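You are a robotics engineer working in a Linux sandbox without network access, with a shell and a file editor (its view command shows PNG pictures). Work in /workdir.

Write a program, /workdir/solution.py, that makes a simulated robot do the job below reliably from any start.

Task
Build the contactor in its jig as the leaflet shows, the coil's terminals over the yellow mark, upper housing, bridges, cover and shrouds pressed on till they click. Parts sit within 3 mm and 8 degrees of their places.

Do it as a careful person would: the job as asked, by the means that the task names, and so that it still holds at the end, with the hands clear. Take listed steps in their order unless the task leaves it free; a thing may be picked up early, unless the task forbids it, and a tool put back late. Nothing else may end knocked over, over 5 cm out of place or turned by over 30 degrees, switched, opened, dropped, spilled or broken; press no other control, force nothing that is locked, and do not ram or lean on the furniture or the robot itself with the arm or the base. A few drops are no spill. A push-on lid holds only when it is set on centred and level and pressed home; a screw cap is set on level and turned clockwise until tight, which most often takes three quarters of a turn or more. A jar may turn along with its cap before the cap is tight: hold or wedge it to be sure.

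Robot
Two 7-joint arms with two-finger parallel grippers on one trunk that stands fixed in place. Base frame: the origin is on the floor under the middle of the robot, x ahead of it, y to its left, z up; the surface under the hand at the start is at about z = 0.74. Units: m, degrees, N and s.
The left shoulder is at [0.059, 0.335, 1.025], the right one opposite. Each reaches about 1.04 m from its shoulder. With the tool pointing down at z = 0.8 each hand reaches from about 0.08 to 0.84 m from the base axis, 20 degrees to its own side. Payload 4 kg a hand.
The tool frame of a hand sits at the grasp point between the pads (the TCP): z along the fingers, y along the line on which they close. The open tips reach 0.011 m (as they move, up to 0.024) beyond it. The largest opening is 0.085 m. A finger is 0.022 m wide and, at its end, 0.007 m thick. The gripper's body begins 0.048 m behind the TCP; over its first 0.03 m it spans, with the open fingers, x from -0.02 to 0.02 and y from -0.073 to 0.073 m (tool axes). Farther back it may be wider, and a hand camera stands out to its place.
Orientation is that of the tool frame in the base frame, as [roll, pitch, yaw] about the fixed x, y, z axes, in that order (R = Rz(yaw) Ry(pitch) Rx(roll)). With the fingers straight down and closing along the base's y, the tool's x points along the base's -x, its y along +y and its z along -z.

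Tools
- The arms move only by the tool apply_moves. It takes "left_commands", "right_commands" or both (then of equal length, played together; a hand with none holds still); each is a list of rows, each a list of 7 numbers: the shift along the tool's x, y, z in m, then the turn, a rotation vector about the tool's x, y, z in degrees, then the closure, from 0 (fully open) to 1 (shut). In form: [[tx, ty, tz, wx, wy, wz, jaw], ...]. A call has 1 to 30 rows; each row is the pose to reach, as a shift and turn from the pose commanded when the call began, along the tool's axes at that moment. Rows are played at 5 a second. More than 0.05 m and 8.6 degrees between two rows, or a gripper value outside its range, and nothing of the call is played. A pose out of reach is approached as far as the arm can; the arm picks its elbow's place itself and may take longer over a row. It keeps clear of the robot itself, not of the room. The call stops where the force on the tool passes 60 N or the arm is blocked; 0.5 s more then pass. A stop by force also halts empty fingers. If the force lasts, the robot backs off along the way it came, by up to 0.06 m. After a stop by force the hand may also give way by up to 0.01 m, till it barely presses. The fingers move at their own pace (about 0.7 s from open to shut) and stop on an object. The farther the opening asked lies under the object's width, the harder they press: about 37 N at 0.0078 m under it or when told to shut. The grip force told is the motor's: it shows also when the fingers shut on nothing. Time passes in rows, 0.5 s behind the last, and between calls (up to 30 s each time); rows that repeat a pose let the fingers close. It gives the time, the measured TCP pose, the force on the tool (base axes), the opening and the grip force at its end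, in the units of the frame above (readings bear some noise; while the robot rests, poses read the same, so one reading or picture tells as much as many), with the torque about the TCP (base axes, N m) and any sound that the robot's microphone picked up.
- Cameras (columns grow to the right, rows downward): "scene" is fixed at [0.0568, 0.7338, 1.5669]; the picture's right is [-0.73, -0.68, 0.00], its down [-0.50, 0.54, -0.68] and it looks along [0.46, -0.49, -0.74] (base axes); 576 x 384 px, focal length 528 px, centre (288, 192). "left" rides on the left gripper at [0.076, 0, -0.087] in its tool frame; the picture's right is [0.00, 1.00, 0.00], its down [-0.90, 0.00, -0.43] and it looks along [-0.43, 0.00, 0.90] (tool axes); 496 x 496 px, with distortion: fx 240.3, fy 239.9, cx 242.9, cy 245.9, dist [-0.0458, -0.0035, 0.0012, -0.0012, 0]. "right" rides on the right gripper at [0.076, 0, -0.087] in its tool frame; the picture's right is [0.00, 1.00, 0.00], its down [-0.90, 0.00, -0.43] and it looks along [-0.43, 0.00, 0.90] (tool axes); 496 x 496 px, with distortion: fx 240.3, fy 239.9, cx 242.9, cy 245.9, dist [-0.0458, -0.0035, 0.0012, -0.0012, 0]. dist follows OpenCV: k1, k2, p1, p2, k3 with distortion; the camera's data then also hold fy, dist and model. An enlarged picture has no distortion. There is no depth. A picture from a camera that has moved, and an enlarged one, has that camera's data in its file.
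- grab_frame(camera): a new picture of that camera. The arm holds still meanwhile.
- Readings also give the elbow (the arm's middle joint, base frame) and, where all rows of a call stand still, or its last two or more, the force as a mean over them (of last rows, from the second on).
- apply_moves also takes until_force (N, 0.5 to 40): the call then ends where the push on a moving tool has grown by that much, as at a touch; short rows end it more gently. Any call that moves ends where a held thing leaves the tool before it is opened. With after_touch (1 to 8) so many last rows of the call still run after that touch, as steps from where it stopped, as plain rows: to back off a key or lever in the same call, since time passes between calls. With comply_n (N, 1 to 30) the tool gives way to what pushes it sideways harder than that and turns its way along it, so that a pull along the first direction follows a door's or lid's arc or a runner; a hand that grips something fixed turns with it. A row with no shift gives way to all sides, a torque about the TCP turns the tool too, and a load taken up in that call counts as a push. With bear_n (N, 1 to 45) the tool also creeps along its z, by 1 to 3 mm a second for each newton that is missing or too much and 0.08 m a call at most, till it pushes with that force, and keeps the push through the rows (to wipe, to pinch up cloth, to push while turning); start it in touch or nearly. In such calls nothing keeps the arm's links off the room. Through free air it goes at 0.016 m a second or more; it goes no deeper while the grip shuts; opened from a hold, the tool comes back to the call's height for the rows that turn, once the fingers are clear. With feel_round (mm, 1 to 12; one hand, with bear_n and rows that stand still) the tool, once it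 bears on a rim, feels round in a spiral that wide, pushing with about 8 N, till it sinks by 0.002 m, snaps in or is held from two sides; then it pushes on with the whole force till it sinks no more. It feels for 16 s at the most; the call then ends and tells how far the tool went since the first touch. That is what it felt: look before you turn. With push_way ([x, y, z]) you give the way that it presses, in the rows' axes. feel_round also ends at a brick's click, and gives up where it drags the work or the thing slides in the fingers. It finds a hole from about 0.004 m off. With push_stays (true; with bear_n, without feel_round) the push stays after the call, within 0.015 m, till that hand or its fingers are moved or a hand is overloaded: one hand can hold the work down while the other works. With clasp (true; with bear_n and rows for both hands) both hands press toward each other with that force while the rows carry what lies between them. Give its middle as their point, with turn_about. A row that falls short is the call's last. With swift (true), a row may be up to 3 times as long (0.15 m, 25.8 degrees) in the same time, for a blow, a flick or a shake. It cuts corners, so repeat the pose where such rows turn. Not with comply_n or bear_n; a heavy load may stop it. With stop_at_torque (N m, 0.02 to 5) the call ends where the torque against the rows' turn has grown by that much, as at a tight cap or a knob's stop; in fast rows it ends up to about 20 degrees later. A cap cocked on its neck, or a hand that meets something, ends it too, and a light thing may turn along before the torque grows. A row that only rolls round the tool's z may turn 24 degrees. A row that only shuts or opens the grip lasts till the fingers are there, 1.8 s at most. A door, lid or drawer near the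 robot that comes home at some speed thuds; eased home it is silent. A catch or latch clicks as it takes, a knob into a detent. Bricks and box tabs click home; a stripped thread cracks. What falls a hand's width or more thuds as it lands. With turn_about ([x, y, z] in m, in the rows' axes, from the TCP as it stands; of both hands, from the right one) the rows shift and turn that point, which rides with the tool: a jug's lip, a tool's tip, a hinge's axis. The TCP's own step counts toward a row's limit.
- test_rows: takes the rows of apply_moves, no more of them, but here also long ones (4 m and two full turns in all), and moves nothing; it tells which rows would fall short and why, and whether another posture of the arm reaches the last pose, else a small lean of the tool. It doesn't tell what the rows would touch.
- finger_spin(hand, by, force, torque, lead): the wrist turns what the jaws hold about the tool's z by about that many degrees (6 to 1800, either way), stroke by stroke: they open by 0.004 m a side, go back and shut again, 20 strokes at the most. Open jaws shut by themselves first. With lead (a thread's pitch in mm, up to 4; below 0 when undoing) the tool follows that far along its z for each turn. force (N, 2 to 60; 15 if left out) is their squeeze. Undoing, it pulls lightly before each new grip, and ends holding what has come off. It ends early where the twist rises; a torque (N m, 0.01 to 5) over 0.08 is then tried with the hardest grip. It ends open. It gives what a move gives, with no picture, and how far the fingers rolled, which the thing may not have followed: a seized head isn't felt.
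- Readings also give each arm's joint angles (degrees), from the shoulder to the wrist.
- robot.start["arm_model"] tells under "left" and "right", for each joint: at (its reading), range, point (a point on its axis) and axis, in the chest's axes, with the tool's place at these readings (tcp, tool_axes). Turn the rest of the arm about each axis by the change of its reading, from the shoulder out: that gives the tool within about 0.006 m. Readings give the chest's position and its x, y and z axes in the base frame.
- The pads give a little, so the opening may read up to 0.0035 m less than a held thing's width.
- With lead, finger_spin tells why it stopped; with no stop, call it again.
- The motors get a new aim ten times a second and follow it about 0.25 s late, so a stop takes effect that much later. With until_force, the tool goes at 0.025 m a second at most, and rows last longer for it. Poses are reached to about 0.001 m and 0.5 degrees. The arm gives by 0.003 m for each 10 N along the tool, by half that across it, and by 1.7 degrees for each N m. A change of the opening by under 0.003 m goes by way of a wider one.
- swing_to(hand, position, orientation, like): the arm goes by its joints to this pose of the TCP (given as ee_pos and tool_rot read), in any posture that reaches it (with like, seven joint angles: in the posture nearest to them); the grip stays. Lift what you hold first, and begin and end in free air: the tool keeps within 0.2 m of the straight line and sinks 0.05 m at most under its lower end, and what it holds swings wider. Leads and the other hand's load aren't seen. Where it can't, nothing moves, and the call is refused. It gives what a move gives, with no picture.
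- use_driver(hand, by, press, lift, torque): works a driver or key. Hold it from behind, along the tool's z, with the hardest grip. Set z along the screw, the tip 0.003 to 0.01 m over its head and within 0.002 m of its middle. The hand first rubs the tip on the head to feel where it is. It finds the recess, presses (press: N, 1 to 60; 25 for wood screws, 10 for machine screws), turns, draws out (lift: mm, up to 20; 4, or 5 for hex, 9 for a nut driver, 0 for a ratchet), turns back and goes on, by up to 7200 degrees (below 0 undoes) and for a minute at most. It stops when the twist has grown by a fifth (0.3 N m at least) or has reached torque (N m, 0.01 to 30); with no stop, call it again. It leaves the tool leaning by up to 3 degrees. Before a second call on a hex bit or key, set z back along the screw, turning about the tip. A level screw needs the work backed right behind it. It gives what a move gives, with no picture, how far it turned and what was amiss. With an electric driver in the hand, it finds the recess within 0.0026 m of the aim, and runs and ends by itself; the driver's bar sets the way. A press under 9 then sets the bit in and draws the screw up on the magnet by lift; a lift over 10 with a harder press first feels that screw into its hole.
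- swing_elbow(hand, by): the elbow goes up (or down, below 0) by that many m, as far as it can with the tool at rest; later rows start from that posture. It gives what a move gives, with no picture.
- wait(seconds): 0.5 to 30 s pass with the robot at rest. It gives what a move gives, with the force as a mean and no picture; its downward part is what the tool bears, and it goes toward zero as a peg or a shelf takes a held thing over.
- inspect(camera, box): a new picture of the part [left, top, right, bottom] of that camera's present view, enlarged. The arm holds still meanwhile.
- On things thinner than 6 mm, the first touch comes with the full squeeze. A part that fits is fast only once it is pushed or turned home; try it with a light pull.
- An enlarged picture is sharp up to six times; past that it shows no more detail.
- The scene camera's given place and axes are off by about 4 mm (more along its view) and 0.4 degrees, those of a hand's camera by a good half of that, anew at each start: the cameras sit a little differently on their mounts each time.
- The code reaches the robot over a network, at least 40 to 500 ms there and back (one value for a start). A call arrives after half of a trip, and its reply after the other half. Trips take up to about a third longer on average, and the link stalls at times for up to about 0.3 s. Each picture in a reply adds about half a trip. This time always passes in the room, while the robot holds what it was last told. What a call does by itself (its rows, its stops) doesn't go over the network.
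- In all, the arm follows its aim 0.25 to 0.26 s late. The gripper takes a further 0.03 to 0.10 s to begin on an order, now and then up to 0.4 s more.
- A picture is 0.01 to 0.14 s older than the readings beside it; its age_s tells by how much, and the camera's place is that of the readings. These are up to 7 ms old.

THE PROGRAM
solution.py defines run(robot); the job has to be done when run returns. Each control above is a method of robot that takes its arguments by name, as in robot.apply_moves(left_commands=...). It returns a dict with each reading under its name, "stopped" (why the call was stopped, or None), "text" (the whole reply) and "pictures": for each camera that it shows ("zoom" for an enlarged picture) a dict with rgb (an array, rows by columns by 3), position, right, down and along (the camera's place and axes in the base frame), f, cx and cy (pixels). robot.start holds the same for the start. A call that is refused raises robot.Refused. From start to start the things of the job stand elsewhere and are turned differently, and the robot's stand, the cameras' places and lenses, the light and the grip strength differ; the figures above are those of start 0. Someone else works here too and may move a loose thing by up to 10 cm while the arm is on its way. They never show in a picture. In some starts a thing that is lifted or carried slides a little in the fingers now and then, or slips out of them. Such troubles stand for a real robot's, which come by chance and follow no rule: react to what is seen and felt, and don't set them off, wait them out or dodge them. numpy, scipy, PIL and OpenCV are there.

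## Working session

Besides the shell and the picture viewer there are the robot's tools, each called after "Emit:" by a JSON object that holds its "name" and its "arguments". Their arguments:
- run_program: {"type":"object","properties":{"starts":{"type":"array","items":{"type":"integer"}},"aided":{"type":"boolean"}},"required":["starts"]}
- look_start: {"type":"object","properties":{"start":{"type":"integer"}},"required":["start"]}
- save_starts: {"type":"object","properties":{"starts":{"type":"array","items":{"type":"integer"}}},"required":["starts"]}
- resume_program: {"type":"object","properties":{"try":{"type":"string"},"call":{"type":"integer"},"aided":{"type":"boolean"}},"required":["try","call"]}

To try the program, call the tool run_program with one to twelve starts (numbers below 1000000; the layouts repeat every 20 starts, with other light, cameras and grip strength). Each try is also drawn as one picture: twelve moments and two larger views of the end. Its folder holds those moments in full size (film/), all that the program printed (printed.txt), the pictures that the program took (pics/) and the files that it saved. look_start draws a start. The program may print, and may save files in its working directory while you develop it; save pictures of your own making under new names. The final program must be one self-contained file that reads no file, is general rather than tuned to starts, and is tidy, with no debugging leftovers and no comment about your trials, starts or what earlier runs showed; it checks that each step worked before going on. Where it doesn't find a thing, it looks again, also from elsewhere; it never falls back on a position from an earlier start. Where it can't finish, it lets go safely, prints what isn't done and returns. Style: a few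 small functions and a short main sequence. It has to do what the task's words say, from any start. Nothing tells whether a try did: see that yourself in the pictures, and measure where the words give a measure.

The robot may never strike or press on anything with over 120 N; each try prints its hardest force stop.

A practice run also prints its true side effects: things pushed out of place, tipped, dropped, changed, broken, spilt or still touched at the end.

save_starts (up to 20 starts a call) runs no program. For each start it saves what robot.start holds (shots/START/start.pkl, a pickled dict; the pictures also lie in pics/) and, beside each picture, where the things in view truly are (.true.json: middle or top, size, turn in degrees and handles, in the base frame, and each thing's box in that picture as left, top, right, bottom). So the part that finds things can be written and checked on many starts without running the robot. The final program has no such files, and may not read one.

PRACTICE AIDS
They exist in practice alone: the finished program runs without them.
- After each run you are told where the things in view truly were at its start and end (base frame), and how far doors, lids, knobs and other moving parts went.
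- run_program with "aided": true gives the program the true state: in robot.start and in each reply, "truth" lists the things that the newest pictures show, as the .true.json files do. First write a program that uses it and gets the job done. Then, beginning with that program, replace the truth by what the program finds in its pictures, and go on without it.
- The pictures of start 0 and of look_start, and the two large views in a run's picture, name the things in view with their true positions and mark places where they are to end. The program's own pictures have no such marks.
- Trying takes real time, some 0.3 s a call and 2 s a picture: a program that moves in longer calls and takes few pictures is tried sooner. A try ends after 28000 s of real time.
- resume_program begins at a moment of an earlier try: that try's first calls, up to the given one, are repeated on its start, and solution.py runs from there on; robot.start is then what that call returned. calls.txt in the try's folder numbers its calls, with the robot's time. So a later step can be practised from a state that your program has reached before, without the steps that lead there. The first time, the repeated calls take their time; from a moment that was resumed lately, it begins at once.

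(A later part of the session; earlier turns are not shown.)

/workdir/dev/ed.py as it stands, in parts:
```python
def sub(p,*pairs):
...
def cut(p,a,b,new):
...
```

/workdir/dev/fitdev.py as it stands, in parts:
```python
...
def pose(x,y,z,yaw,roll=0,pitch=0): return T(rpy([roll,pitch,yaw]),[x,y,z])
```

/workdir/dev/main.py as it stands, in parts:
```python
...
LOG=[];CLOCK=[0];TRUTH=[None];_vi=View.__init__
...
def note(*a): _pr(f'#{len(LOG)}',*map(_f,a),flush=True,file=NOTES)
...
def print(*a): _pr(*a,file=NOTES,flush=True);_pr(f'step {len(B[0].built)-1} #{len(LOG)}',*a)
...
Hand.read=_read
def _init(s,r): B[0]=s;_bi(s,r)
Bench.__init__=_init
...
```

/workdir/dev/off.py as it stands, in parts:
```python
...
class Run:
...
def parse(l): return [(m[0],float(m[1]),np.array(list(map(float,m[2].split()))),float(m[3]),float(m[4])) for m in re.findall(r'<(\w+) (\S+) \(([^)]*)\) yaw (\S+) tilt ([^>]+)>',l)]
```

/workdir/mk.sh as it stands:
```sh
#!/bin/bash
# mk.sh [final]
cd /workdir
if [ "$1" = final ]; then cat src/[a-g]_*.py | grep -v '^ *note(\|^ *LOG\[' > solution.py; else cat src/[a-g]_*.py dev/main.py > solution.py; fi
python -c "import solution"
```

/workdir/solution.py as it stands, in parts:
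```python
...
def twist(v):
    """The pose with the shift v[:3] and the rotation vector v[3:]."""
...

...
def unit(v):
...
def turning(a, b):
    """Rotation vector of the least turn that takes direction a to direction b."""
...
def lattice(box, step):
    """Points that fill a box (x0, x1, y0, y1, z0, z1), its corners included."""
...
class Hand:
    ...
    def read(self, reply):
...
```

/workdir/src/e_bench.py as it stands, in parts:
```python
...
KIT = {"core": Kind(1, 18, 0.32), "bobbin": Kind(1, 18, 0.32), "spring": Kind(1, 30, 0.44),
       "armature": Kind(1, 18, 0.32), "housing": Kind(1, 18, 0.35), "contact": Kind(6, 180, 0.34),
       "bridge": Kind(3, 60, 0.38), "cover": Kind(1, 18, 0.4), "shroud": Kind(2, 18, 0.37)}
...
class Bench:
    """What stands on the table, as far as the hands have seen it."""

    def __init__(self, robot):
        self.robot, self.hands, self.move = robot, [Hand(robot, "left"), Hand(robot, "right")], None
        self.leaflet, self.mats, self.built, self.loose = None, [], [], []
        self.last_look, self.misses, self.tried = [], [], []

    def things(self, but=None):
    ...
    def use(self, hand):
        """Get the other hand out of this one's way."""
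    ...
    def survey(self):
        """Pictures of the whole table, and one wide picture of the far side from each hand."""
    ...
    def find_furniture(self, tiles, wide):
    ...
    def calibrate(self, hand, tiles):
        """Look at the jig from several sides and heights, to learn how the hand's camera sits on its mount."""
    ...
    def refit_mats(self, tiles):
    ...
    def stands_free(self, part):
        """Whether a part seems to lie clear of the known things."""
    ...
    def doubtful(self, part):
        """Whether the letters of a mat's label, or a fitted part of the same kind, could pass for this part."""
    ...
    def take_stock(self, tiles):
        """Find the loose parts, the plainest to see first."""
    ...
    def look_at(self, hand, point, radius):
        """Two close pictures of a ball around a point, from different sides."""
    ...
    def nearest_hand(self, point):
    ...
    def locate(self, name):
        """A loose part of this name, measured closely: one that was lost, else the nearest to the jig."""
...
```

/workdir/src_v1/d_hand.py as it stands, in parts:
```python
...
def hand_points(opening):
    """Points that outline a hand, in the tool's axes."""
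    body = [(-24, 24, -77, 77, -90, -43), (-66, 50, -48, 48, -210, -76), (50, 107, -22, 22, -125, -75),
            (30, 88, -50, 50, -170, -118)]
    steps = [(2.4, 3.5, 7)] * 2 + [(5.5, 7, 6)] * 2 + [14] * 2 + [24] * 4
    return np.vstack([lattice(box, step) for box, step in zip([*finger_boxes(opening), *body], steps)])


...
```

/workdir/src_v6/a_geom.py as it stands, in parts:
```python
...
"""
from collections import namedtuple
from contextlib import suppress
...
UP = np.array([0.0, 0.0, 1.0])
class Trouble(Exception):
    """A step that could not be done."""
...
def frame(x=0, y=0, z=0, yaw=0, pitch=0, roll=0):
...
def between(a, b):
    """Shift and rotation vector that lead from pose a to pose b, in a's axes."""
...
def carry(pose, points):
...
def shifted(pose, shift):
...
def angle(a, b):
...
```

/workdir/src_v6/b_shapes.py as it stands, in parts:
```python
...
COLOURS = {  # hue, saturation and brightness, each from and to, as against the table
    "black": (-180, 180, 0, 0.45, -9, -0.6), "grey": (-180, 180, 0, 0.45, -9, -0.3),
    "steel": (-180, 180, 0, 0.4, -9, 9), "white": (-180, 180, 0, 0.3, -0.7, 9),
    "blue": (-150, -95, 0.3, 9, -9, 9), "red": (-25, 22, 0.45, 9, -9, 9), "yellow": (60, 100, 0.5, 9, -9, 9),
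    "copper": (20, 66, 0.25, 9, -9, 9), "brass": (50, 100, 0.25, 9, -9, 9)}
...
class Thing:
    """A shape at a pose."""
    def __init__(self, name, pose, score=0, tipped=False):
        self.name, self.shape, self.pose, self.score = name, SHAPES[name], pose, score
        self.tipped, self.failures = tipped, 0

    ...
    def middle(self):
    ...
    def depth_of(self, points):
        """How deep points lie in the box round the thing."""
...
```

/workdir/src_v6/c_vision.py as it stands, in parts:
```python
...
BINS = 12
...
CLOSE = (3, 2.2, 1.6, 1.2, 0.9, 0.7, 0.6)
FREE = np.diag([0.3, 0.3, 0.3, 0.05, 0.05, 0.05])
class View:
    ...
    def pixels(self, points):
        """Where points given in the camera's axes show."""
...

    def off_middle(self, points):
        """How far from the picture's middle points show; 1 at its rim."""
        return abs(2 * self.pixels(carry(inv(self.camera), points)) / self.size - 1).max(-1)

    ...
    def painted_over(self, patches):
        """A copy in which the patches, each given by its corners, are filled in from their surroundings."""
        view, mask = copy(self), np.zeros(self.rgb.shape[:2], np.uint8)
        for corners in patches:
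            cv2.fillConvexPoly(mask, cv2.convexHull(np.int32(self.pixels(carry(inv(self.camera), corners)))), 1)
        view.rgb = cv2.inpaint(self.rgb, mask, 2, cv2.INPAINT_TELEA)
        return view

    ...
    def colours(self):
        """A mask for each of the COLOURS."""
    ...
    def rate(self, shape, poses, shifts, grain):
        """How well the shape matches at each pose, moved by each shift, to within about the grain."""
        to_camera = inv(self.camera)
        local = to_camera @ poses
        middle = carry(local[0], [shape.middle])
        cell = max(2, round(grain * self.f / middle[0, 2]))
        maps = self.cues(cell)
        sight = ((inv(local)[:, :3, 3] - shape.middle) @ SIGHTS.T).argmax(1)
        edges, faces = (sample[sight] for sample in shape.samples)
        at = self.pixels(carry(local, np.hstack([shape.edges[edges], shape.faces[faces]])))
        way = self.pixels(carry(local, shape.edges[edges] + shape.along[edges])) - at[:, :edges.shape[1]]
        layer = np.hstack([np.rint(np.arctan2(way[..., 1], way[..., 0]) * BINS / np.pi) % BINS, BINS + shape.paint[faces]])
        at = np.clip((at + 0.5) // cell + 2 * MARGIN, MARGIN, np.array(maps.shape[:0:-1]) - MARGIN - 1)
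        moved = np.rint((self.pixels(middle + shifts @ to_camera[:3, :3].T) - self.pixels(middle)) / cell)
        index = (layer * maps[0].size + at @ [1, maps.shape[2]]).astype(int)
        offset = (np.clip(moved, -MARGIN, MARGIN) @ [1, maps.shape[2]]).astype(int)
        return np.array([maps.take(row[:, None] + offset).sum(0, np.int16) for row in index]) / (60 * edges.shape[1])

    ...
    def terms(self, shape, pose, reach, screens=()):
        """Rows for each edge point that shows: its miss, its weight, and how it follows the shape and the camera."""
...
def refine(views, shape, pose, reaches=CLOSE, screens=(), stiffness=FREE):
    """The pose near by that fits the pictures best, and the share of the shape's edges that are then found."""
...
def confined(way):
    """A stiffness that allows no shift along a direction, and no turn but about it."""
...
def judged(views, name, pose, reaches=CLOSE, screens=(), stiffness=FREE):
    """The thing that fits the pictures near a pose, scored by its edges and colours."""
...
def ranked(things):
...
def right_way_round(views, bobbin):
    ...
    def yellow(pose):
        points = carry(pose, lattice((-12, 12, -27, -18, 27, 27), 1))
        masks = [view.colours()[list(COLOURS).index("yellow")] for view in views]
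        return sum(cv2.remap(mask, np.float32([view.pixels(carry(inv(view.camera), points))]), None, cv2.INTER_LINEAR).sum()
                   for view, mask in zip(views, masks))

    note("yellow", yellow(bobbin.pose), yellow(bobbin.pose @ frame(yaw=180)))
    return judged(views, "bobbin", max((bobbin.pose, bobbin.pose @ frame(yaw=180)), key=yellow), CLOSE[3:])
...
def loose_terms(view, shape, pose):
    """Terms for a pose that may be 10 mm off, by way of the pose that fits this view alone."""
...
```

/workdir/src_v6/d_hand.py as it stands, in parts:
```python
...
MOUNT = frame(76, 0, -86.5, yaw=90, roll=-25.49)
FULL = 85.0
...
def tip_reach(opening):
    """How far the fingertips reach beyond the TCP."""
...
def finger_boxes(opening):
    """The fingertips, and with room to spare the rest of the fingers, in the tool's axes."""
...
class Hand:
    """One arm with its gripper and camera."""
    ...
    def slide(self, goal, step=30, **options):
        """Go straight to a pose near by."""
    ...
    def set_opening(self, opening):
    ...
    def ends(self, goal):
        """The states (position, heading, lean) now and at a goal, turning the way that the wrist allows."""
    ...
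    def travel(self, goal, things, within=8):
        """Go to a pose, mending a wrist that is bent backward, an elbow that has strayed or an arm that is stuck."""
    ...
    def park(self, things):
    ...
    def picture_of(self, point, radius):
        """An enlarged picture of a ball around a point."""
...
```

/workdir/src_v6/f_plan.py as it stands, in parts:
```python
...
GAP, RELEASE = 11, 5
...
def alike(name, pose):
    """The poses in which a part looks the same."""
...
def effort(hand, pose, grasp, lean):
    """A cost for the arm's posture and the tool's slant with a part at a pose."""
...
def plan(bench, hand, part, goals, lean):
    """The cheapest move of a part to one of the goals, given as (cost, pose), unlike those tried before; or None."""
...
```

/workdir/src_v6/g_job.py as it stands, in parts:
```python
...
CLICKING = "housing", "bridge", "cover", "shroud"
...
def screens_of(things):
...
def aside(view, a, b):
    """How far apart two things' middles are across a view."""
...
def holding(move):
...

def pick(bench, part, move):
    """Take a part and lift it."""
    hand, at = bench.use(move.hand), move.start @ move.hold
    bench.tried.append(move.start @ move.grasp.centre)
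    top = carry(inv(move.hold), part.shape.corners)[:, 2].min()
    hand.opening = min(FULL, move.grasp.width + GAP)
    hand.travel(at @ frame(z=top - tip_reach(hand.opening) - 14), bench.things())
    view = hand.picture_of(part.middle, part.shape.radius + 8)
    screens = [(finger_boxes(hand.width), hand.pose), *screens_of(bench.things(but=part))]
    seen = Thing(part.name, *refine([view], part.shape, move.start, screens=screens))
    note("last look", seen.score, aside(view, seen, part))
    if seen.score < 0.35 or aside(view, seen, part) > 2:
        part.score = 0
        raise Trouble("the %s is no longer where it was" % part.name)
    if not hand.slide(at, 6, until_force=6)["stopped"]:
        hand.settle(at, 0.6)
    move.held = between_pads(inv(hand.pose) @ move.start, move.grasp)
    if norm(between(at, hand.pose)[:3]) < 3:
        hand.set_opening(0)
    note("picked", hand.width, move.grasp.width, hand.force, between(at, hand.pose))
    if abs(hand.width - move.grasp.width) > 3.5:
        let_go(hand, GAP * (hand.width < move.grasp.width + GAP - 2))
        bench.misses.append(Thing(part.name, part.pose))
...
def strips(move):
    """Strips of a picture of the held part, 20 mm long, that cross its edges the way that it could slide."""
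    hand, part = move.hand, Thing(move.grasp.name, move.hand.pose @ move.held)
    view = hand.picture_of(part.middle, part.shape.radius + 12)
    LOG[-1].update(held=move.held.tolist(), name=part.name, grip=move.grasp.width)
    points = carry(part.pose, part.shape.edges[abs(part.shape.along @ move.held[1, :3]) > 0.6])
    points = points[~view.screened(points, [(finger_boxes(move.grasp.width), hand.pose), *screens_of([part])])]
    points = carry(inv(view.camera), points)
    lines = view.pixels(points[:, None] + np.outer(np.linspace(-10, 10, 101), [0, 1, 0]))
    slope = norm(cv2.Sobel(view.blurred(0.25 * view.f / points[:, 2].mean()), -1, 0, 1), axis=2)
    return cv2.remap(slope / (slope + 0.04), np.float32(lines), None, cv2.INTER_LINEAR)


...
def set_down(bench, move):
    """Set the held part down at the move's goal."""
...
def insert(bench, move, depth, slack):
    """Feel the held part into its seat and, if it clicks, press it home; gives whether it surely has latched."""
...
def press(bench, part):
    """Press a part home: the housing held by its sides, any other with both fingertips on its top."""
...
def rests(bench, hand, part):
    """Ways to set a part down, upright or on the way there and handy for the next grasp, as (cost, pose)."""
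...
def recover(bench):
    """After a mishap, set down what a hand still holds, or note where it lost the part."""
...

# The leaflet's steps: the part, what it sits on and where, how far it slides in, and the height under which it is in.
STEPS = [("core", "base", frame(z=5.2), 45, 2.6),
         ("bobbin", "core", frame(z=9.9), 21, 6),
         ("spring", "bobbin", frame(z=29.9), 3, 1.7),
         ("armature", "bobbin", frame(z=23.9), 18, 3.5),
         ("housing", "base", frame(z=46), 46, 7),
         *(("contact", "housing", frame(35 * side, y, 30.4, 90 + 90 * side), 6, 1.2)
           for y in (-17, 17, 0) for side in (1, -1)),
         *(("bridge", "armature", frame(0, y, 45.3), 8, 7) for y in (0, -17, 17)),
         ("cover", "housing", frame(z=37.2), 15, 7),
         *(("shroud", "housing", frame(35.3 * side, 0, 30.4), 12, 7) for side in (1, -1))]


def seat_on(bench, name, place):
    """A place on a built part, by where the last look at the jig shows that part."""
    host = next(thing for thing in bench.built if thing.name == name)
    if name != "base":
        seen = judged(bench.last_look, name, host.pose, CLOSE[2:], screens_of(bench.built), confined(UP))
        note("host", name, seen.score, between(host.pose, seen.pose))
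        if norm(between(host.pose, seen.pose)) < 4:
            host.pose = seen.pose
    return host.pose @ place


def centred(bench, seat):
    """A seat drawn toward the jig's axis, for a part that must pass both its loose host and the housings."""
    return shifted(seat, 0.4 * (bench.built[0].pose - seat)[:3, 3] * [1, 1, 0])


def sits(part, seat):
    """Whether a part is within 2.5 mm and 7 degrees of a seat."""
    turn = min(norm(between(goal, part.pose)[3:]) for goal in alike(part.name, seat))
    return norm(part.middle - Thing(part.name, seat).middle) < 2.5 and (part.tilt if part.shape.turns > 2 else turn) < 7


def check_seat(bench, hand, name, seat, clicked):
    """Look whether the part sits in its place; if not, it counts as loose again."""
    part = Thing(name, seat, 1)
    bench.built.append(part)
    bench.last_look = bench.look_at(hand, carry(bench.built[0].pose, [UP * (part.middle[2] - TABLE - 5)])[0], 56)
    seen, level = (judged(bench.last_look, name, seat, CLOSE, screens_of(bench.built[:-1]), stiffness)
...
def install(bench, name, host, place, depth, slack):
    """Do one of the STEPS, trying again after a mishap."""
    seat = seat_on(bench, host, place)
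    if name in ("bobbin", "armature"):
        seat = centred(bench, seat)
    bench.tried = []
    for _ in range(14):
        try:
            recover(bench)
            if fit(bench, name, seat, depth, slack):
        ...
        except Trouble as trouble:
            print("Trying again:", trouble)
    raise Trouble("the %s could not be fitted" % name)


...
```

```bash
cd /workdir; cp -r src src_v7; grep -h " host " runs/03[123]*/notes.txt | awk '{print $3,$4}' | sort -k2 -n | head -5
python - <<'E'
import sys;sys.path.insert(0,'dev')
from ed import *
sub('c_vision.py',('round(grain * self.f / middle[0, 2])','round(grain * self.f / max(middle[0, 2], 50))'))
sub('a_geom.py',('from collections import namedtuple','from collections import Counter, namedtuple'))
sub('b_shapes.py',('self.tipped, self.failures = tipped, 0','self.tipped, self.failures, self.step = tipped, 0, None'))
sub('e_bench.py',('''    def __init__(self, robot):
        self.robot, self.hands, self.move = robot, [Hand(robot, "left"), Hand(robot, "right")], None
''','''    def __init__(self, robot, steps):
        self.hands, self.move = [Hand(robot, "left"), Hand(robot, "right")], None
        self.todo, self.shaken = list(steps), False
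'''))
sub('g_job.py',('''    hand, part = move.hand, Thing(move.grasp.name, move.hand.pose @ move.held)
    if holding(move):
''','''    hand, part = move.hand, Thing(move.grasp.name, move.hand.pose @ move.held)
    bench.shaken = True
    if holding(move):
'''))
cut('g_job.py','# The leaflet\'s steps',None,'''# The leaflet's steps: the part, what it sits on and where, how far it slides in, and the height under which it is in.
Step = namedtuple("Step", "name host place depth slack")
STEPS = [Step("core", "base", frame(z=5.2), 45, 2.6),
         Step("bobbin", "core", frame(z=9.9), 21, 6),
         Step("spring", "bobbin", frame(z=29.9), 3, 1.7),
         Step("armature", "bobbin", frame(z=23.9), 18, 3.5),
         Step("housing", "base", frame(z=46), 46, 7),
         *(Step("contact", "housing", frame(35 * side, y, 30.4, 90 + 90 * side), 6, 1.2)
           for y in (-17, 17, 0) for side in (1, -1)),
         *(Step("bridge", "armature", frame(0, y, 45.3), 8, 7) for y in (0, -17, 17)),
         Step("cover", "housing", frame(z=37.2), 15, 7),
         *(Step("shroud", "housing", frame(35.3 * side, 0, 30.4), 12, 7) for side in (1, -1))]
TRIES = 14


def seat_for(bench, step):
    """Where a step's part belongs, by where the last look at the jig shows the part that it sits on."""
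    jig, host = bench.built[0], next(thing for thing in bench.built if thing.name == step.host)
    if host is not jig:
        seen = judged(bench.last_look, host.name, host.pose, CLOSE[2:], screens_of(bench.things()), confined(UP))
        note("host", host.name, seen.score, between(host.pose, seen.pose))
        if seen.score > 0.3 and norm(between(host.pose, seen.pose)) < 4:
            host.pose = seen.pose
    seat = host.pose @ step.place
    if step.name in ("bobbin", "armature"):  # these must pass both their loose host and the housings
        return shifted(seat, 0.4 * (jig.pose - seat)[:3, 3] * [1, 1, 0])
    return seat


def sits(part, seat):
    """Whether a part is within 2.5 mm and 7 degrees of a seat."""
    turn = min(norm(between(goal, part.pose)[3:]) for goal in alike(part.name, seat))
    near = norm(part.middle - Thing(part.name, seat).middle) < 2.5
    return near and (part.tilt if part.shape.turns > 2 else turn) < 7


def shows(views, part, screens):
    """Whether pictures show a part where it is thought to be."""
    seen, level = (judged(views, part.name, part.pose, CLOSE, screens, stiffness) for stiffness in (FREE, confined(UP)))
    note("placed", part.name, seen.score, between(part.pose, seen.pose))
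    return any(fit.score > max(0.33, seen.score - 0.03) and sits(fit, part.pose) for fit in (seen, level))


def check_seats(bench, hand, parts):
    """Look at the work; those of the parts that are not in their places count as loose, and their steps as open."""
    top = [*bench.built[0].pose[:2, 3], bench.built[-1].middle[2] - 5]
    bench.last_look = bench.look_at(hand, np.array(top), 56)
    LOG[-1].update(seat=bench.built[-1].pose.tolist(), name=bench.built[-1].name)
    for part in parts:
        if not shows(bench.last_look, part, screens_of(bench.things(but=part))):
            print("The %s does not seem to sit in its place." % part.name)
            bench.built.remove(part)
            bench.loose.append(part)
            bench.todo.insert(0, part.step)


def review(bench, hand):
    """After a mishap, check the parts that lie open on top of the work and have no catch."""
    exposed = [part for part in bench.built[1:] if part.name == bench.built[-1].name and part.name not in CLICKING]
    if exposed:
        check_seats(bench, hand, exposed)
    bench.shaken = False


def open_catches(bench):
    """How many of the fitted parts that click have not been heard to, or have been heard to pop open again."""
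    heard = "".join(hand.heard for hand in bench.hands)
    return sum(part.name in CLICKING for part in bench.built) - heard.count("snap") + heard.count("pop")


def relatch(bench):
    """While a catch is open, press on those parts that click and can be reached."""
    covered = any(part.name == "cover" for part in bench.built)
    for part in bench.built:
        if open_catches(bench) > 0 and part.name in CLICKING and not (covered and part.name == "bridge"):
            attempt(press, bench, part)


def finish_step(bench, hand, seat, latched):
    """Count the next step's part as fitted, and make sure of it."""
    part = Thing(bench.todo[0].name, seat, 1)
    part.step = bench.todo.pop(0)
    bench.built.append(part)
    check_seats(bench, hand, [] if latched else [part])
    relatch(bench)


def fit(bench, step):
    """Fetch a step's part and fit it, or else set it down so that the next grasp can."""
    recover(bench)
    seat, part = seat_for(bench, step), bench.locate(step.name)
    hand = bench.nearest_hand(part.middle)
    if sits(part, seat):
        if part.name in CLICKING:
            press(bench, part)
        bench.loose.remove(part)
        return finish_step(bench, hand, seat, part.name in CLICKING)
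    if bench.shaken and norm((part.middle - bench.built[0].middle)[:2]) > 60:
        review(bench, hand)
        if bench.todo[0] is not step:
            return
    direct = not bench.shaken and plan(bench, hand, part, [(0, goal) for goal in alike(part.name, seat)], 40)
    move = direct or plan(bench, hand, part, rests(bench, hand, part), 42)
    note("plan", bool(direct), move and (move.hand.side, move.cost, move.grasp.width, carry(move.hold, [UP * tip_reach(move.grasp.width)]), angle(move.hold[:3, 2], -UP), angle(move.goal[:3, 2], UP)))
    part.failures += 1
    if move is None:
        raise Trouble("there is no room to grasp the %s" % part.name)
    pick(bench, part, move)
    if direct:
        finish_step(bench, hand, seat, insert(bench, move, step.depth, step.slack))
    else:
        set_down(bench, move)


def attempt(action, bench, *arguments):
    """Do something and tell what goes wrong, so that the hands can let go and get clear whatever it is."""
    try:
        action(bench, *arguments)
    except Exception as trouble:
        note("TB", "" if isinstance(trouble, Trouble) else __import__("traceback").format_exc())
        print("Trouble:", trouble)


def prepare(bench):
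    tiles, wide = bench.survey()
    bench.find_furniture(tiles, wide)
    for hand in bench.hands[::-1]:
        bench.calibrate(bench.use(hand), tiles)
    bench.refit_mats(tiles)
    bench.take_stock(tiles)
    note(bench.built, [between(MOUNT, h.mount) for h in bench.hands], [(p.name, p.score) for p in bench.loose])


def build(bench):
    prepare(bench)
    tries = Counter()
    while bench.todo and tries[len(bench.todo)] < TRIES:
        if not tries[len(bench.todo)]:
            note("==", len(bench.built) - 1, bench.todo[0].name, CLOCK[0])
            bench.tried = []
        tries[len(bench.todo)] += 1
        attempt(fit, bench, bench.todo[0])


def clear_away(bench):
    for hand in bench.hands:
        hand.park(bench.things())


def run(robot):
    bench = Bench(robot, STEPS)
    for action in build, recover, clear_away:
        attempt(action, bench)
    if bench.todo:
        print("Not fitted:", ", ".join(step.name for step in bench.todo))
    if open_catches(bench) > 0:
        print("A catch has not been heard to click.")
    elif not bench.todo:
        print("The contactor is built.")
''')
E
sed -i 's/def _init(s,r): B\[0\]=s;_bi(s,r)/def _init(s,*r): B[0]=s;_bi(s,*r)/' dev/main.py; sed -i 's/Trying again/Trouble:/' dev/pat.sh; grep -n "bench.robot\|self.robot" src/e_bench.py src/g_job.py src/f_plan.py; ./mk.sh && echo ok
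```

```text
armature 0.20
armature 0.22
armature 0.23
armature 0.23
armature 0.24
ok
```

```bash
cd /workdir; python - <<'E'
import sys;sys.path.insert(0,'dev')
from ed import *
sub('g_job.py',('''        seen = judged(bench.last_look, host.name, host.pose, CLOSE[2:], screens_of(bench.things()), confined(UP))
        note("host", host.name, seen.score, between(host.pose, seen.pose))
        if seen.score > 0.3 and norm(between(host.pose, seen.pose)) < 4:
            host.pose = seen.pose
''','''        seen = refine(bench.last_look, host.shape, host.pose, CLOSE[2:], screens_of(bench.things()), confined(UP))[0]
        note("host", host.name, between(host.pose, seen))
        if norm(between(host.pose, seen)) < 4:
            host.pose = seen
'''))
E
cat > dev/t_shows.py <<'E'
import sys;sys.path.insert(0,'/workdir/dev')
from off import *
from multiprocessing import Pool
cv2.setNumThreads(1)
def job(run):
    R=Run(run);out=[]
    N=[n for n in range(1,len(R.L)+1) if 'seat' in R.L[n-1]]
    prev=None
    for n in N:
        V=[R[n-1],R[n]];T=R.things(n);built=R.things(n,1);last=built[-1]
        T=R.things(n,0)+built+R.things(n,2)
        if last.name not in CLICKING:
            for p in built[1:]:
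                if p.name==last.name:
                    if not shows(V,p,screens_of([t for t in T if t is not p])): out.append(f'{run} #{n} false alarm {p} last={p is last}')
                    else: out.append('pos')
            if prev and prev[1]<len(built):
                if shows(prev[0],last,screens_of([t for t in T if t is not last])): out.append(f'{run} #{n} MISSED absent {last}')
                else: out.append('neg')
        prev=V,len(built)
    return out
with Pool(2) as P: O=sum(P.map(job,sys.argv[1:],1),[])
print(O.count('pos'),O.count('neg'));print('\n'.join(o for o in O if len(o)>3))
E
time python dev/t_shows.py $(cd runs; ls -d 033* 032* 031* | grep -v 206)
```

```text
292 109
032_start10 #100 false alarm <contact 1.00 (656.7 -1.6 833.6) yaw 90.3 tilt 0.0> last=True
032_start10 #114 false alarm <contact 1.00 (656.7 -1.6 833.6) yaw 90.3 tilt 0.0> last=False
033_start217 #120 false alarm <contact 1.00 (656.9 -51.8 833.6) yaw 90.3 tilt 0.0> last=True
real	1m29.791s
user	2m35.331s
sys	0m1.498s
```

```bash
cd /workdir; for f in src/*.py; do awk -v f=$f 'length>120 && $0 !~ /^ *(note\(|LOG\[)/ {print f":"NR": "$0}' $f; done; cat > dev/unused.py <<'E'
import ast,re,builtins,collections
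s=open('/workdir/solution.py').read();t=ast.parse(s)
defs=[n.name for n in ast.walk(t) if isinstance(n,(ast.FunctionDef,ast.ClassDef))]+[x.id for n in t.body if isinstance(n,ast.Assign) for tg in n.targets for x in ast.walk(tg) if isinstance(x,ast.Name)]+[a.asname or a.name for n in t.body if isinstance(n,(ast.Import,ast.ImportFrom)) for a in n.names]
loads=collections.Counter([n.id for n in ast.walk(t) if isinstance(n,ast.Name) and isinstance(n.ctx,ast.Load)]+[n.attr for n in ast.walk(t) if isinstance(n,ast.Attribute) and isinstance(n.ctx,ast.Load)])
print('unused defs',[d for d in defs if not loads[d]])
print('unused attrs',{n.attr for n in ast.walk(t) if isinstance(n,ast.Attribute) and isinstance(n.ctx,ast.Store) and not loads[n.attr]})
import symtable
def walk(tb):
    for sy in tb.get_symbols():
        if sy.is_global() and sy.is_referenced() and sy.get_name() not in defs and not hasattr(builtins,sy.get_name()): print('undefined',sy.get_name(),tb.get_name())
    for c in tb.get_children(): walk(c)
walk(symtable.symtable(s,'s','exec'))
for f in ast.walk(t):
    if isinstance(f,ast.FunctionDef):
        L={n.id for n in ast.walk(f) if isinstance(n,ast.Name) and isinstance(n.ctx,ast.Load)}
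        S={n.id for n in ast.walk(f) if isinstance(n,ast.Name) and isinstance(n.ctx,ast.Store)}|{a.arg for a in f.args.args}
        if S-L-{'_','self'}: print('unused local',f.name,S-L-{'_'})
        if f.end_lineno-f.lineno>22: print('long',f.name,f.end_lineno-f.lineno)
E
./mk.sh final; python dev/unused.py; wc solution.py; ./mk.sh
```

```text
src/b_shapes.py:116:     "mat": Shape({"blue": [(-120, 120, -140, 140, 0, 8)]}, {"white": [(-60, 60, -136, -125, 8.1, 8.1)]}, step=6, turns=1),
src/c_vision.py:52:         tone = np.dstack([np.degrees(np.arctan2(green - blue, red - green)), np.hypot(green - blue, red - green), green])
src/c_vision.py:81:         layer = np.hstack([np.rint(np.arctan2(way[..., 1], way[..., 0]) * BINS / np.pi) % BINS, BINS + shape.paint[faces]])
src/c_vision.py:150:     """Poses of the shape with its lowest point at the origin: upright or, if tipped, on any face; tilted up to so much."""
src/c_vision.py:210:     return ranked(judged(views, name, pose, CLOSE[:5]) for _, place, views in sorted(cells, key=lambda cell: -cell[0])[:count]
src/c_vision.py:239:         return sum(cv2.remap(mask, np.float32([view.pixels(carry(inv(view.camera), points))]), None, cv2.INTER_LINEAR).sum()
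src/c_vision.py:291:         terms = [loose_terms(view, jig.shape, pose) if reach > 3 else view.terms(jig.shape, pose, reach) for view in views]
src/d_hand.py:24:     return np.vstack([lattice(box, step) for box, step in zip(finger_boxes(opening), [(2.4, 3.5, 7)] * 2 + [(5.5, 7, 6)] * 2)])
src/e_bench.py:106:         return (part.name in ("core", "spring", "shroud") and any(abs(x) < 62 and abs(y + 130) < 10 for x, y, _ in spots)
src/e_bench.py:118:         return sorted((part for part in found if part.score > 0.4), key=lambda part: self.doubtful(part) / 6 - part.score)
src/e_bench.py:124:                 if sum(other.name == part.name for other in self.loose) < KIT[part.name].count and self.stands_free(part):
src/e_bench.py:146:             self.loose = [part] + [other for other in self.loose if other is not part and part.depth_of(other.column).max() < 0]
src/f_plan.py:90:         ends = sorted(((extra + effort(hand, goal, grasp, lean), goal) for extra, goal in goals), key=lambda end: end[0])
src/f_plan.py:110:         tipped, less, more = (twist([0, 0, 0, *unit(turning(up, now)) * by])[:3, :3] @ up for by in (tip, tip + 7, tip + 8))
src/g_job.py:100:     """Go down to a pose and a little past it, so softly that no catch is levered open; gives whether something clicked."""
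src/g_job.py:175:             goals.append((cost + angle(up, tipped) / 2, shifted(pose, UP * (spot[2] - carry(pose, shape.corners)[:, 2].min()))))
unused defs ['run', '__init__', '__init__', '__init__', '__init__', '__init__', '__init__', '__init__']
unused attrs set()
undefined x top
undefined y top
undefined z top
undefined radius top
long pick 26
long fit 23
 1503  9581 75104 solution.py
```

```bash
cd /workdir; python - <<'E'
import sys;sys.path.insert(0,'dev')
from ed import *
sub('b_shapes.py',('''{"white": [(-60, 60, -136, -125, 8.1, 8.1)]}, step=6, turns=1),''','''{"white": [(-60, 60, -136, -125, 8.1, 8.1)]},
                 step=6, turns=1),'''))
sub('c_vision.py',
('''        tone = np.dstack([np.degrees(np.arctan2(green - blue, red - green)), np.hypot(green - blue, red - green), green])
''','''        hue = np.degrees(np.arctan2(green - blue, red - green))
        tone = np.dstack([hue, np.hypot(green - blue, red - green), green])
'''),
('''        layer = np.hstack([np.rint(np.arctan2(way[..., 1], way[..., 0]) * BINS / np.pi) % BINS, BINS + shape.paint[faces]])
''','''        bins = np.rint(np.arctan2(way[..., 1], way[..., 0]) * BINS / np.pi) % BINS
        layer = np.hstack([bins, BINS + shape.paint[faces]])
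'''),
('''"""Poses of the shape with its lowest point at the origin: upright or, if tipped, on any face; tilted up to so much."""''',
'''"""Poses of the shape standing on the origin: upright or, if tipped, on any face; tilted by up to so much."""'''),
('''    return ranked(judged(views, name, pose, CLOSE[:5]) for _, place, views in sorted(cells, key=lambda cell: -cell[0])[:count]
''','''    cells.sort(key=lambda cell: -cell[0])
    return ranked(judged(views, name, pose, CLOSE[:5]) for _, place, views in cells[:count]
'''),
('''        masks = [view.colours()[list(COLOURS).index("yellow")] for view in views]
        return sum(cv2.remap(mask, np.float32([view.pixels(carry(inv(view.camera), points))]), None, cv2.INTER_LINEAR).sum()
                   for view, mask in zip(views, masks))

''','''        return sum(cv2.remap(mask, np.float32([view.project(points)]), None, cv2.INTER_LINEAR).sum()
                   for view, mask in zip(views, masks))

    masks = [view.colours()[list(COLOURS).index("yellow")] for view in views]
'''),
('''    def off_middle(self, points):''','''    def project(self, points):
        return self.pixels(carry(inv(self.camera), points))

    def off_middle(self, points):'''),
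('abs(2 * self.pixels(carry(inv(self.camera), points)) / self.size - 1)','abs(2 * self.project(points) / self.size - 1)'),
('np.int32(self.pixels(carry(inv(self.camera), corners)))','np.int32(self.project(corners))'),
('''        terms = [loose_terms(view, jig.shape, pose) if reach > 3 else view.terms(jig.shape, pose, reach) for view in views]
''','''        terms = [loose_terms(view, jig.shape, pose) if reach > 3 else view.terms(jig.shape, pose, reach)
                 for view in views]
'''))
sub('d_hand.py',('''    return np.vstack([lattice(box, step) for box, step in zip(finger_boxes(opening), [(2.4, 3.5, 7)] * 2 + [(5.5, 7, 6)] * 2)])
''','''    steps = [(2.4, 3.5, 7)] * 2 + [(5.5, 7, 6)] * 2
    return np.vstack([lattice(box, step) for box, step in zip(finger_boxes(opening), steps)])
'''))
sub('e_bench.py',('''        return (part.name in ("core", "spring", "shroud") and any(abs(x) < 62 and abs(y + 130) < 10 for x, y, _ in spots)
''','''        on_label = any(abs(x) < 62 and abs(y + 130) < 10 for x, y, _ in spots)
        return (on_label and part.name in ("core", "spring", "shroud")
'''),
('''        return sorted((part for part in found if part.score > 0.4), key=lambda part: self.doubtful(part) / 6 - part.score)
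''','''        likely = [part for part in found if part.score > 0.4]
        return sorted(likely, key=lambda part: self.doubtful(part) / 6 - part.score)
'''),
('''                if sum(other.name == part.name for other in self.loose) < KIT[part.name].count and self.stands_free(part):
''','''                known = sum(other.name == part.name for other in self.loose)
                if known < KIT[part.name].count and self.stands_free(part):
'''),
('''            self.loose = [part] + [other for other in self.loose if other is not part and part.depth_of(other.column).max() < 0]
''','''            self.loose = [part] + [other for other in self.loose
                                   if other is not part and part.depth_of(other.column).max() < 0]
'''))
sub('f_plan.py',('''        ends = sorted(((extra + effort(hand, goal, grasp, lean), goal) for extra, goal in goals), key=lambda end: end[0])
''','''        ends = [(extra + effort(hand, goal, grasp, lean), goal) for extra, goal in goals]
        ends.sort(key=lambda end: end[0])
'''),
('''        tipped, less, more = (twist([0, 0, 0, *unit(turning(up, now)) * by])[:3, :3] @ up for by in (tip, tip + 7, tip + 8))
''','''        tipped, less, more = (twist([0, 0, 0, *unit(turning(up, now)) * (tip + by)])[:3, :3] @ up for by in (0, 7, 8))
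'''))
sub('g_job.py',('''"""Go down to a pose and a little past it, so softly that no catch is levered open; gives whether something clicked."""''',
'''"""Go down to a pose and a little past it, so softly that no catch is levered open; gives whether it clicked."""'''),
('''            goals.append((cost + angle(up, tipped) / 2, shifted(pose, UP * (spot[2] - carry(pose, shape.corners)[:, 2].min()))))
''','''            lift = spot[2] - carry(pose, shape.corners)[:, 2].min()
            goals.append((cost + angle(up, tipped) / 2, shifted(pose, lift * UP)))
'''))
cut('g_job.py','def pick(bench','    if not hand.slide(at, 6','''def approach(bench, part, move):
    """Bring the open hand over a part and look whether it still lies there."""
    hand = bench.use(move.hand)
    top = carry(inv(move.hold), part.shape.corners)[:, 2].min()
    hand.opening = min(FULL, move.grasp.width + GAP)
    hand.travel(move.start @ move.hold @ frame(z=top - tip_reach(hand.opening) - 14), bench.things())
    view = hand.picture_of(part.middle, part.shape.radius + 8)
    screens = [(finger_boxes(hand.width), hand.pose), *screens_of(bench.things(but=part))]
    seen = Thing(part.name, *refine([view], part.shape, move.start, screens=screens))
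    note("last look", seen.score, aside(view, seen, part))
    if seen.score < 0.35 or aside(view, seen, part) > 2:
        part.score = 0
        raise Trouble("the %s is no longer where it was" % part.name)


def pick(bench, part, move):
    """Take a part and lift it."""
    hand, at = move.hand, move.start @ move.hold
    bench.tried.append(move.start @ move.grasp.centre)
    approach(bench, part, move)
''')
E
for f in src/*.py; do awk -v f=$f 'length>120 && $0 !~ /^ *(note\(|LOG\[)/ {print f":"NR": "$0}' $f; done; ./mk.sh final; python dev/unused.py | tail -3
cat > dev/force.py <<'E'

_ins=insert;DROPPED=set()
def insert(bench,move,depth,slack):
    n=len(bench.built)-1;hand=move.hand
    if n in (1,3,9,11) and n not in DROPPED:
        DROPPED.add(n)
        off={1:(4,7,0),3:(-8,3,0),9:(11,6,0),11:(10,14,0)}[n]
        hand.travel(shifted(move.goal,(depth+14)*UP+off)@inv(move.held),bench.things())
        note('FORCED DROP')
        hand.set_opening(hand.width+12);hand.slide(shifted(hand.pose,25*UP));hand.set_opening(0)
        raise Trouble('forced drop')
    return _ins(bench,move,depth,slack)
E
./mk.sh; cat dev/force.py >> solution.py; python -c "import solution" && echo ready
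```

```text
undefined z top
undefined radius top
long fit 23
ready
```

```bash
cd /workdir; tail -14 solution.py; python -c "import solution" && echo ok; ls runs | tail -4; grep -n "def approach\|def review\|def finish_step" solution.py
```

```text
    r=_pl(s,poses,*a,**o);LAST[0]=r['text'][:400];return r
Hand.play=_play

_ins=insert;DROPPED=set()
def insert(bench,move,depth,slack):
    n=len(bench.built)-1;hand=move.hand
    if n in (1,3,9,11) and n not in DROPPED:
        DROPPED.add(n)
        off={1:(4,7,0),3:(-8,3,0),9:(11,6,0),11:(10,14,0)}[n]
        hand.travel(shifted(move.goal,(depth+14)*UP+off)@inv(move.held),bench.things())
        note('FORCED DROP')
        hand.set_opening(hand.width+12);hand.slide(shifted(hand.pose,25*UP));hand.set_opening(0)
        raise Trouble('forced drop')
    return _ins(bench,move,depth,slack)
ok
033_start207
033_start216
033_start217
033_start218
1217:def approach(bench, part, move):
1445:def review(bench, hand):
1467:def finish_step(bench, hand, seat, latched):
```

Emit:
{"name": "run_program", "arguments": {"starts": [206,1,4,18], "aided": true}}

```text
start 206: the program ran to its end; ended at 2554 s after 1495 calls; force stops 0; side effects: none; picture: runs/034_start206/film.png
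truly, at the start (base frame, m): magnet core middle [0.504, 0.267, 0.763], turned -109.0 degrees; blue bobbin middle [0.4, 0.219, 0.762], turned 45.0 degrees; return spring middle [0.423, 0.046, 0.746], turned 94.0 degrees; red armature middle [0.694, 0.008, 0.766], turned 37.0 degrees; fixed contact middle [0.502, -0.401, 0.755], turned 179.0 degrees; fixed contact middle [0.473, -0.219, 0.755], turned -155.0 degrees; fixed contact middle [0.58, -0.479, 0.747], turned 15.0 degrees; fixed contact middle [0.38, -0.26, 0.747], turned -146.0 degrees; fixed contact middle [0.7, -0.114, 0.747], turned -140.0 degrees; fixed contact middle [0.55, -0.198, 0.746], turned 3.0 degrees; upper housing middle [0.636, 0.144, 0.768], turned -96.0 degrees; contact bridge middle [0.416, -0.119, 0.747], turned -23.0 degrees; contact bridge middle [0.659, -0.263, 0.755], turned 6.0 degrees; contact bridge middle [0.485, -0.145, 0.747], turned -59.0 degrees; arc cover middle [0.678, 0.248, 0.759], turned 41.0 degrees; terminal shroud middle [0.421, -0.344, 0.755], turned -74.0 degrees
truly, at the end (base frame, m): magnet core middle [0.59, -0.074, 0.77], turned -90.0 degrees; blue bobbin middle [0.589, -0.073, 0.781], turned -91.0 degrees; return spring middle [0.59, -0.073, 0.801], turned 114.0 degrees; red armature middle [0.589, -0.073, 0.815], turned -90.0 degrees; fixed contact middle [0.589, -0.095, 0.833], turned -90.0 degrees; fixed contact middle [0.574, -0.047, 0.834], turned 89.0 degrees; fixed contact middle [0.54, -0.26, 0.755], turned -160.0 degrees; fixed contact middle [0.607, -0.048, 0.834], turned 89.0 degrees; fixed contact middle [0.572, -0.101, 0.834], turned -90.0 degrees; fixed contact middle [0.607, -0.102, 0.834], turned -91.0 degrees; upper housing middle [0.59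, -0.074, 0.817], turned -91.0 degrees; contact bridge middle [0.416, -0.119, 0.747], turned -23.0 degrees; contact bridge middle [0.659, -0.263, 0.755], turned 6.0 degrees; contact bridge middle [0.485, -0.145, 0.747], turned -59.0 degrees; arc cover middle [0.678, 0.248, 0.759], turned 41.0 degrees; terminal shroud middle [0.421, -0.344, 0.755], turned -74.0 degrees
step 1 #47 Trouble: forced drop
step 3 #109 Trouble: the right hand was stopped (stopped in row 12 (right hand): the held thing left the tool; the commanded pose is now the measured one)
step 4 #124 Trouble: the housing has slid in the fingers
step 8 #167 Trouble: the contact has slipped out
step 9 #209 Trouble: forced drop
step 9 #238 Trouble: no contact is to be seen
step 9 #246 Trouble: the contact has slid in the fingers
step 9 #254 Trouble: the contact has slid in the fingers
step 9 #267 Trouble: the contact does not go in
step 9 #280 Trouble: the contact does not go in
step 9 #288 Trouble: the contact has slid in the fingers
step 9 #288 Trouble: the right hand was stopped (stopped in row 13 (right hand): the held thing left the tool; the commanded pose is now the measured one)
step 9 #323 Trouble: the contact has slid in the fingers
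step 9 #331 Trouble: the contact has slid in the fingers
step 9 #339 Trouble: the contact has slid in the fingers
step 9 #352 Trouble: the contact does not go in
step 9 #360 Trouble: the contact has slid in the fingers
step 9 #360 Not fitted: contact, contact, bridge, bridge, bridge, cover, shroud, shroud

start 1: the program ran to its end; ended at 1900 s after 857 calls; force stops 0; side effects: none; picture: runs/034_start1/film.png
truly, at the start (base frame, m): magnet core middle [0.332, -0.007, 0.755], turned -111.0 degrees; blue bobbin middle [0.489, 0.099, 0.761], turned -61.0 degrees; return spring middle [0.353, 0.19, 0.754], turned 161.0 degrees; red armature middle [0.301, 0.326, 0.77], turned -159.0 degrees; fixed contact middle [0.388, -0.117, 0.747], turned -165.0 degrees; fixed contact middle [0.532, -0.383, 0.755], turned 177.0 degrees; fixed contact middle [0.373, -0.034, 0.747], turned 92.0 degrees; fixed contact middle [0.369, 0.055, 0.747], turned 171.0 degrees; fixed contact middle [0.303, -0.113, 0.747], turned 12.0 degrees; fixed contact middle [0.546, -0.135, 0.746], turned -125.0 degrees; upper housing middle [0.542, 0.192, 0.768], turned -92.0 degrees; contact bridge middle [0.312, -0.415, 0.751], turned 54.0 degrees; contact bridge middle [0.278, -0.31, 0.747], turned -7.0 degrees; contact bridge middle [0.287, -0.364, 0.747], turned 61.0 degrees; arc cover middle [0.75, 0.255, 0.751], turned 152.0 degrees; terminal shroud middle [0.338, -0.166, 0.755], turned 83.0 degrees
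truly, at the end (base frame, m): magnet core middle [0.49, -0.024, 0.77], turned -90.0 degrees; blue bobbin middle [0.489, -0.025, 0.781], turned -90.0 degrees; return spring middle [0.489, -0.025, 0.801], turned -170.0 degrees; red armature middle [0.646, -0.017, 0.773], turned 82.0 degrees; fixed contact middle [0.388, -0.117, 0.747], turned -165.0 degrees; fixed contact middle [0.532, -0.383, 0.755], turned 177.0 degrees; fixed contact middle [0.373, -0.034, 0.747], turned 92.0 degrees; fixed contact middle [0.369, 0.055, 0.747], turned 171.0 degrees; fixed contact middle [0.303, -0.113, 0.747], turned 12.0 degrees; fixed contact middle [0.546, -0.135, 0.746], turned -125.0 degrees; upper housing middle [0.542, 0.192, 0.768], turned -92.0 degrees; contact bridge middle [0.312, -0.415, 0.751], turned 54.0 degrees; contact bridge middle [0.278, -0.31, 0.747], turned -7.0 degrees; contact bridge middle [0.287, -0.364, 0.747], turned 61.0 degrees; arc cover middle [0.75, 0.255, 0.751], turned 152.0 degrees; terminal shroud middle [0.338, -0.166, 0.755], turned 83.0 degrees
step 1 #47 Trouble: forced drop
step 3 #104 Trouble: forced drop
step 3 #125 Trouble: no armature is to be seen
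step 3 #145 Trouble: no armature is to be seen
step 3 #165 Trouble: no armature is to be seen
step 3 #185 Trouble: no armature is to be seen
step 3 #205 Trouble: no armature is to be seen
step 3 #225 Trouble: no armature is to be seen
step 3 #245 Trouble: no armature is to be seen
step 3 #265 Trouble: no armature is to be seen
step 3 #285 Trouble: no armature is to be seen
step 3 #305 Trouble: no armature is to be seen
step 3 #325 Trouble: no armature is to be seen
step 3 #345 Trouble: no armature is to be seen
step 3 #365 Trouble: no armature is to be seen
step 3 #365 Not fitted: armature, housing, contact, contact, contact, contact, contact, contact, bridge, bridge, bridge, cover, shroud, shroud

start 4: the program ran to its end; ended at 1764 s after 876 calls; force stops 0; side effects: none; picture: runs/034_start4/film.png
truly, at the start (base frame, m): magnet core middle [0.503, 0.342, 0.763], turned 179.0 degrees; blue bobbin middle [0.479, 0.293, 0.764], turned -119.0 degrees; return spring middle [0.626, 0.389, 0.754], turned 75.0 degrees; red armature middle [0.413, 0.099, 0.766], turned 152.0 degrees; fixed contact middle [0.698, 0.128, 0.747], turned 11.0 degrees; fixed contact middle [0.443, -0.253, 0.755], turned 89.0 degrees; fixed contact middle [0.576, -0.045, 0.747], turned 124.0 degrees; fixed contact middle [0.74, -0.12, 0.747], turned 95.0 degrees; fixed contact middle [0.619, -0.259, 0.755], turned 93.0 degrees; fixed contact middle [0.573, -0.352, 0.747], turned 24.0 degrees; upper housing middle [0.673, 0.254, 0.768], turned -96.0 degrees; contact bridge middle [0.477, 0.123, 0.747], turned 86.0 degrees; contact bridge middle [0.495, -0.224, 0.755], turned -36.0 degrees; contact bridge middle [0.551, -0.238, 0.755], turned 107.0 degrees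; arc cover middle [0.692, 0.439, 0.759], turned -36.0 degrees; terminal shroud middle [0.384, -0.303, 0.751], turned 115.0 degrees
truly, at the end (base frame, m): magnet core middle [0.59, 0.075, 0.77], turned 89.0 degrees; blue bobbin middle [0.59, 0.074, 0.781], turned -90.0 degrees; return spring middle [0.592, 0.073, 0.801], turned 147.0 degrees; red armature middle [0.094, 0.152, 0.065], turned -168.0 degrees; fixed contact middle [0.698, 0.128, 0.747], turned 11.0 degrees; fixed contact middle [0.443, -0.253, 0.755], turned 89.0 degrees; fixed contact middle [0.576, -0.045, 0.747], turned 124.0 degrees; fixed contact middle [0.74, -0.12, 0.747], turned 95.0 degrees; fixed contact middle [0.619, -0.259, 0.755], turned 93.0 degrees; fixed contact middle [0.573, -0.352, 0.747], turned 24.0 degrees; upper housing middle [0.673, 0.254, 0.768], turned -96.0 degrees; contact bridge middle [0.477, 0.123, 0.747], turned 86.0 degrees; contact bridge middle [0.495, -0.224, 0.755], turned -36.0 degrees; contact bridge middle [0.551, -0.238, 0.755], turned 107.0 degrees; arc cover middle [0.692, 0.439, 0.759], turned -36.0 degrees; terminal shroud middle [0.384, -0.303, 0.751], turned 115.0 degrees
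step 1 #47 Trouble: forced drop
step 3 #102 Trouble: forced drop
step 3 #123 Trouble: no armature is to be seen
step 3 #143 Trouble: no armature is to be seen
step 3 #163 Trouble: no armature is to be seen
step 3 #183 Trouble: no armature is to be seen
step 3 #203 Trouble: no armature is to be seen
step 3 #223 Trouble: no armature is to be seen
step 3 #243 Trouble: no armature is to be seen
step 3 #263 Trouble: no armature is to be seen
step 3 #283 Trouble: no armature is to be seen
step 3 #303 Trouble: no armature is to be seen
step 3 #323 Trouble: no armature is to be seen
step 3 #343 Trouble: no armature is to be seen
step 3 #363 Trouble: no armature is to be seen
step 3 #363 Not fitted: armature, housing, contact, contact, contact, contact, contact, contact, bridge, bridge, bridge, cover, shroud, shroud

start 18: the program ran to its end; ended at 3700 s after 2049 calls; force stops 0; side effects: none; picture: runs/034_start18/film.png
truly, at the start (base frame, m): magnet core middle [0.502, 0.213, 0.763], turned 38.0 degrees; blue bobbin middle [0.723, 0.363, 0.761], turned 20.0 degrees; return spring middle [0.542, 0.312, 0.754], turned 124.0 degrees; red armature middle [0.433, 0.308, 0.774], turned -164.0 degrees; fixed contact middle [0.448, 0.069, 0.747], turned 66.0 degrees; fixed contact middle [0.532, -0.24, 0.755], turned -88.0 degrees; fixed contact middle [0.544, -0.384, 0.747], turned 22.0 degrees; fixed contact middle [0.386, -0.269, 0.747], turned 51.0 degrees; fixed contact middle [0.493, 0.004, 0.747], turned 73.0 degrees; fixed contact middle [0.666, -0.321, 0.755], turned 116.0 degrees; upper housing middle [0.542, 0.472, 0.766], turned -17.0 degrees; contact bridge middle [0.684, -0.172, 0.755], turned 100.0 degrees; contact bridge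 middle [0.605, -0.122, 0.754], turned 57.0 degrees; contact bridge middle [0.502, -0.325, 0.755], turned -24.0 degrees; arc cover middle [0.702, 0.464, 0.755], turned -155.0 degrees; terminal shroud middle [0.683, -0.23, 0.755], turned -59.0 degrees
truly, at the end (base frame, m): magnet core middle [0.59, 0.025, 0.77], turned -90.0 degrees; blue bobbin middle [0.588, 0.025, 0.781], turned -90.0 degrees; return spring middle [0.59, 0.026, 0.801], turned -17.0 degrees; red armature middle [0.59, 0.026, 0.815], turned 90.0 degrees; fixed contact middle [0.572, 0.051, 0.834], turned 90.0 degrees; fixed contact middle [0.607, -0.002, 0.834], turned -90.0 degrees; fixed contact middle [0.589, 0.053, 0.834], turned 90.0 degrees; fixed contact middle [0.589, -0.002, 0.834], turned -89.0 degrees; fixed contact middle [0.572, -0.002, 0.834], turned -90.0 degrees; fixed contact middle [0.606, 0.053, 0.834], turned 91.0 degrees; upper housing middle [0.59, 0.025, 0.817], turned -90.0 degrees; contact bridge middle [0.59, 0.026, 0.84], turned 89.0 degrees; contact bridge middle [0.526, 0.24, 0.755], turned 90.0 degrees; contact bridge middle [0.573, 0.026, 0.84], turned -91.0 degrees; arc cover middle [0.702, 0.465, 0.755], turned -155.0 degrees; terminal shroud middle [0.683, -0.23, 0.755], turned -59.0 degrees
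step 1 #47 Trouble: forced drop
step 3 #72 Trouble: forced drop
step 3 #77 The spring does not seem to sit in its place.
solution.py:1263: RuntimeWarning: Mean of empty slice.
  slope = norm(cv2.Sobel(view.blurred(0.25 * view.f / points[:, 2].mean()), -1, 0, 1), axis=2)
  ret = ret.dtype.type(ret / rcount)
step 2 #84 Trouble: OpenCV(4.12.0) /io/opencv/modules/imgproc/src/smooth.dispatch.cpp:293: error: (-215:Assertion failed) ksize.width > 0 && ksize.width % 2 == 1 && ksize.height > 0 && ksize.height % 2 == 1 in function 'createGaussianKernels'

step 2 #118 Trouble: the spring is no longer where it was
step 2 #128 Trouble: the spring has slid in the fingers
step 7 #170 The contact does not seem to sit in its place.
step 7 #174 The contact does not seem to sit in its place.
step 7 #178 The contact does not seem to sit in its place.
step 9 #200 Trouble: forced drop
step 9 #229 The contact does not seem to sit in its place.
step 11 #254 Trouble: forced drop
step 11 #289 The contact does not seem to sit in its place.
step 11 #296 Trouble: the bridge is no longer where it was
step 12 #307 Trouble: the fingers missed the bridge
step 13 #317 Trouble: the fingers missed the bridge
step 13 #320 Trouble: the fingers missed the bridge
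step 13 #330 Trouble: the bridge is no longer where it was
step 13 #375 Trouble: no bridge is to be seen
step 13 #411 Trouble: no bridge is to be seen
step 13 #447 Trouble: no bridge is to be seen
step 13 #483 Trouble: no bridge is to be seen
step 13 #519 Trouble: no bridge is to be seen
step 13 #555 Trouble: no bridge is to be seen
step 13 #589 Trouble: no bridge is to be seen
step 13 #625 Trouble: no bridge is to be seen
step 13 #661 Trouble: no bridge is to be seen
step 13 #697 Trouble: no bridge is to be seen
step 13 #733 Trouble: no bridge is to be seen
step 13 #733 Not fitted: bridge, cover, shroud, shroud
```

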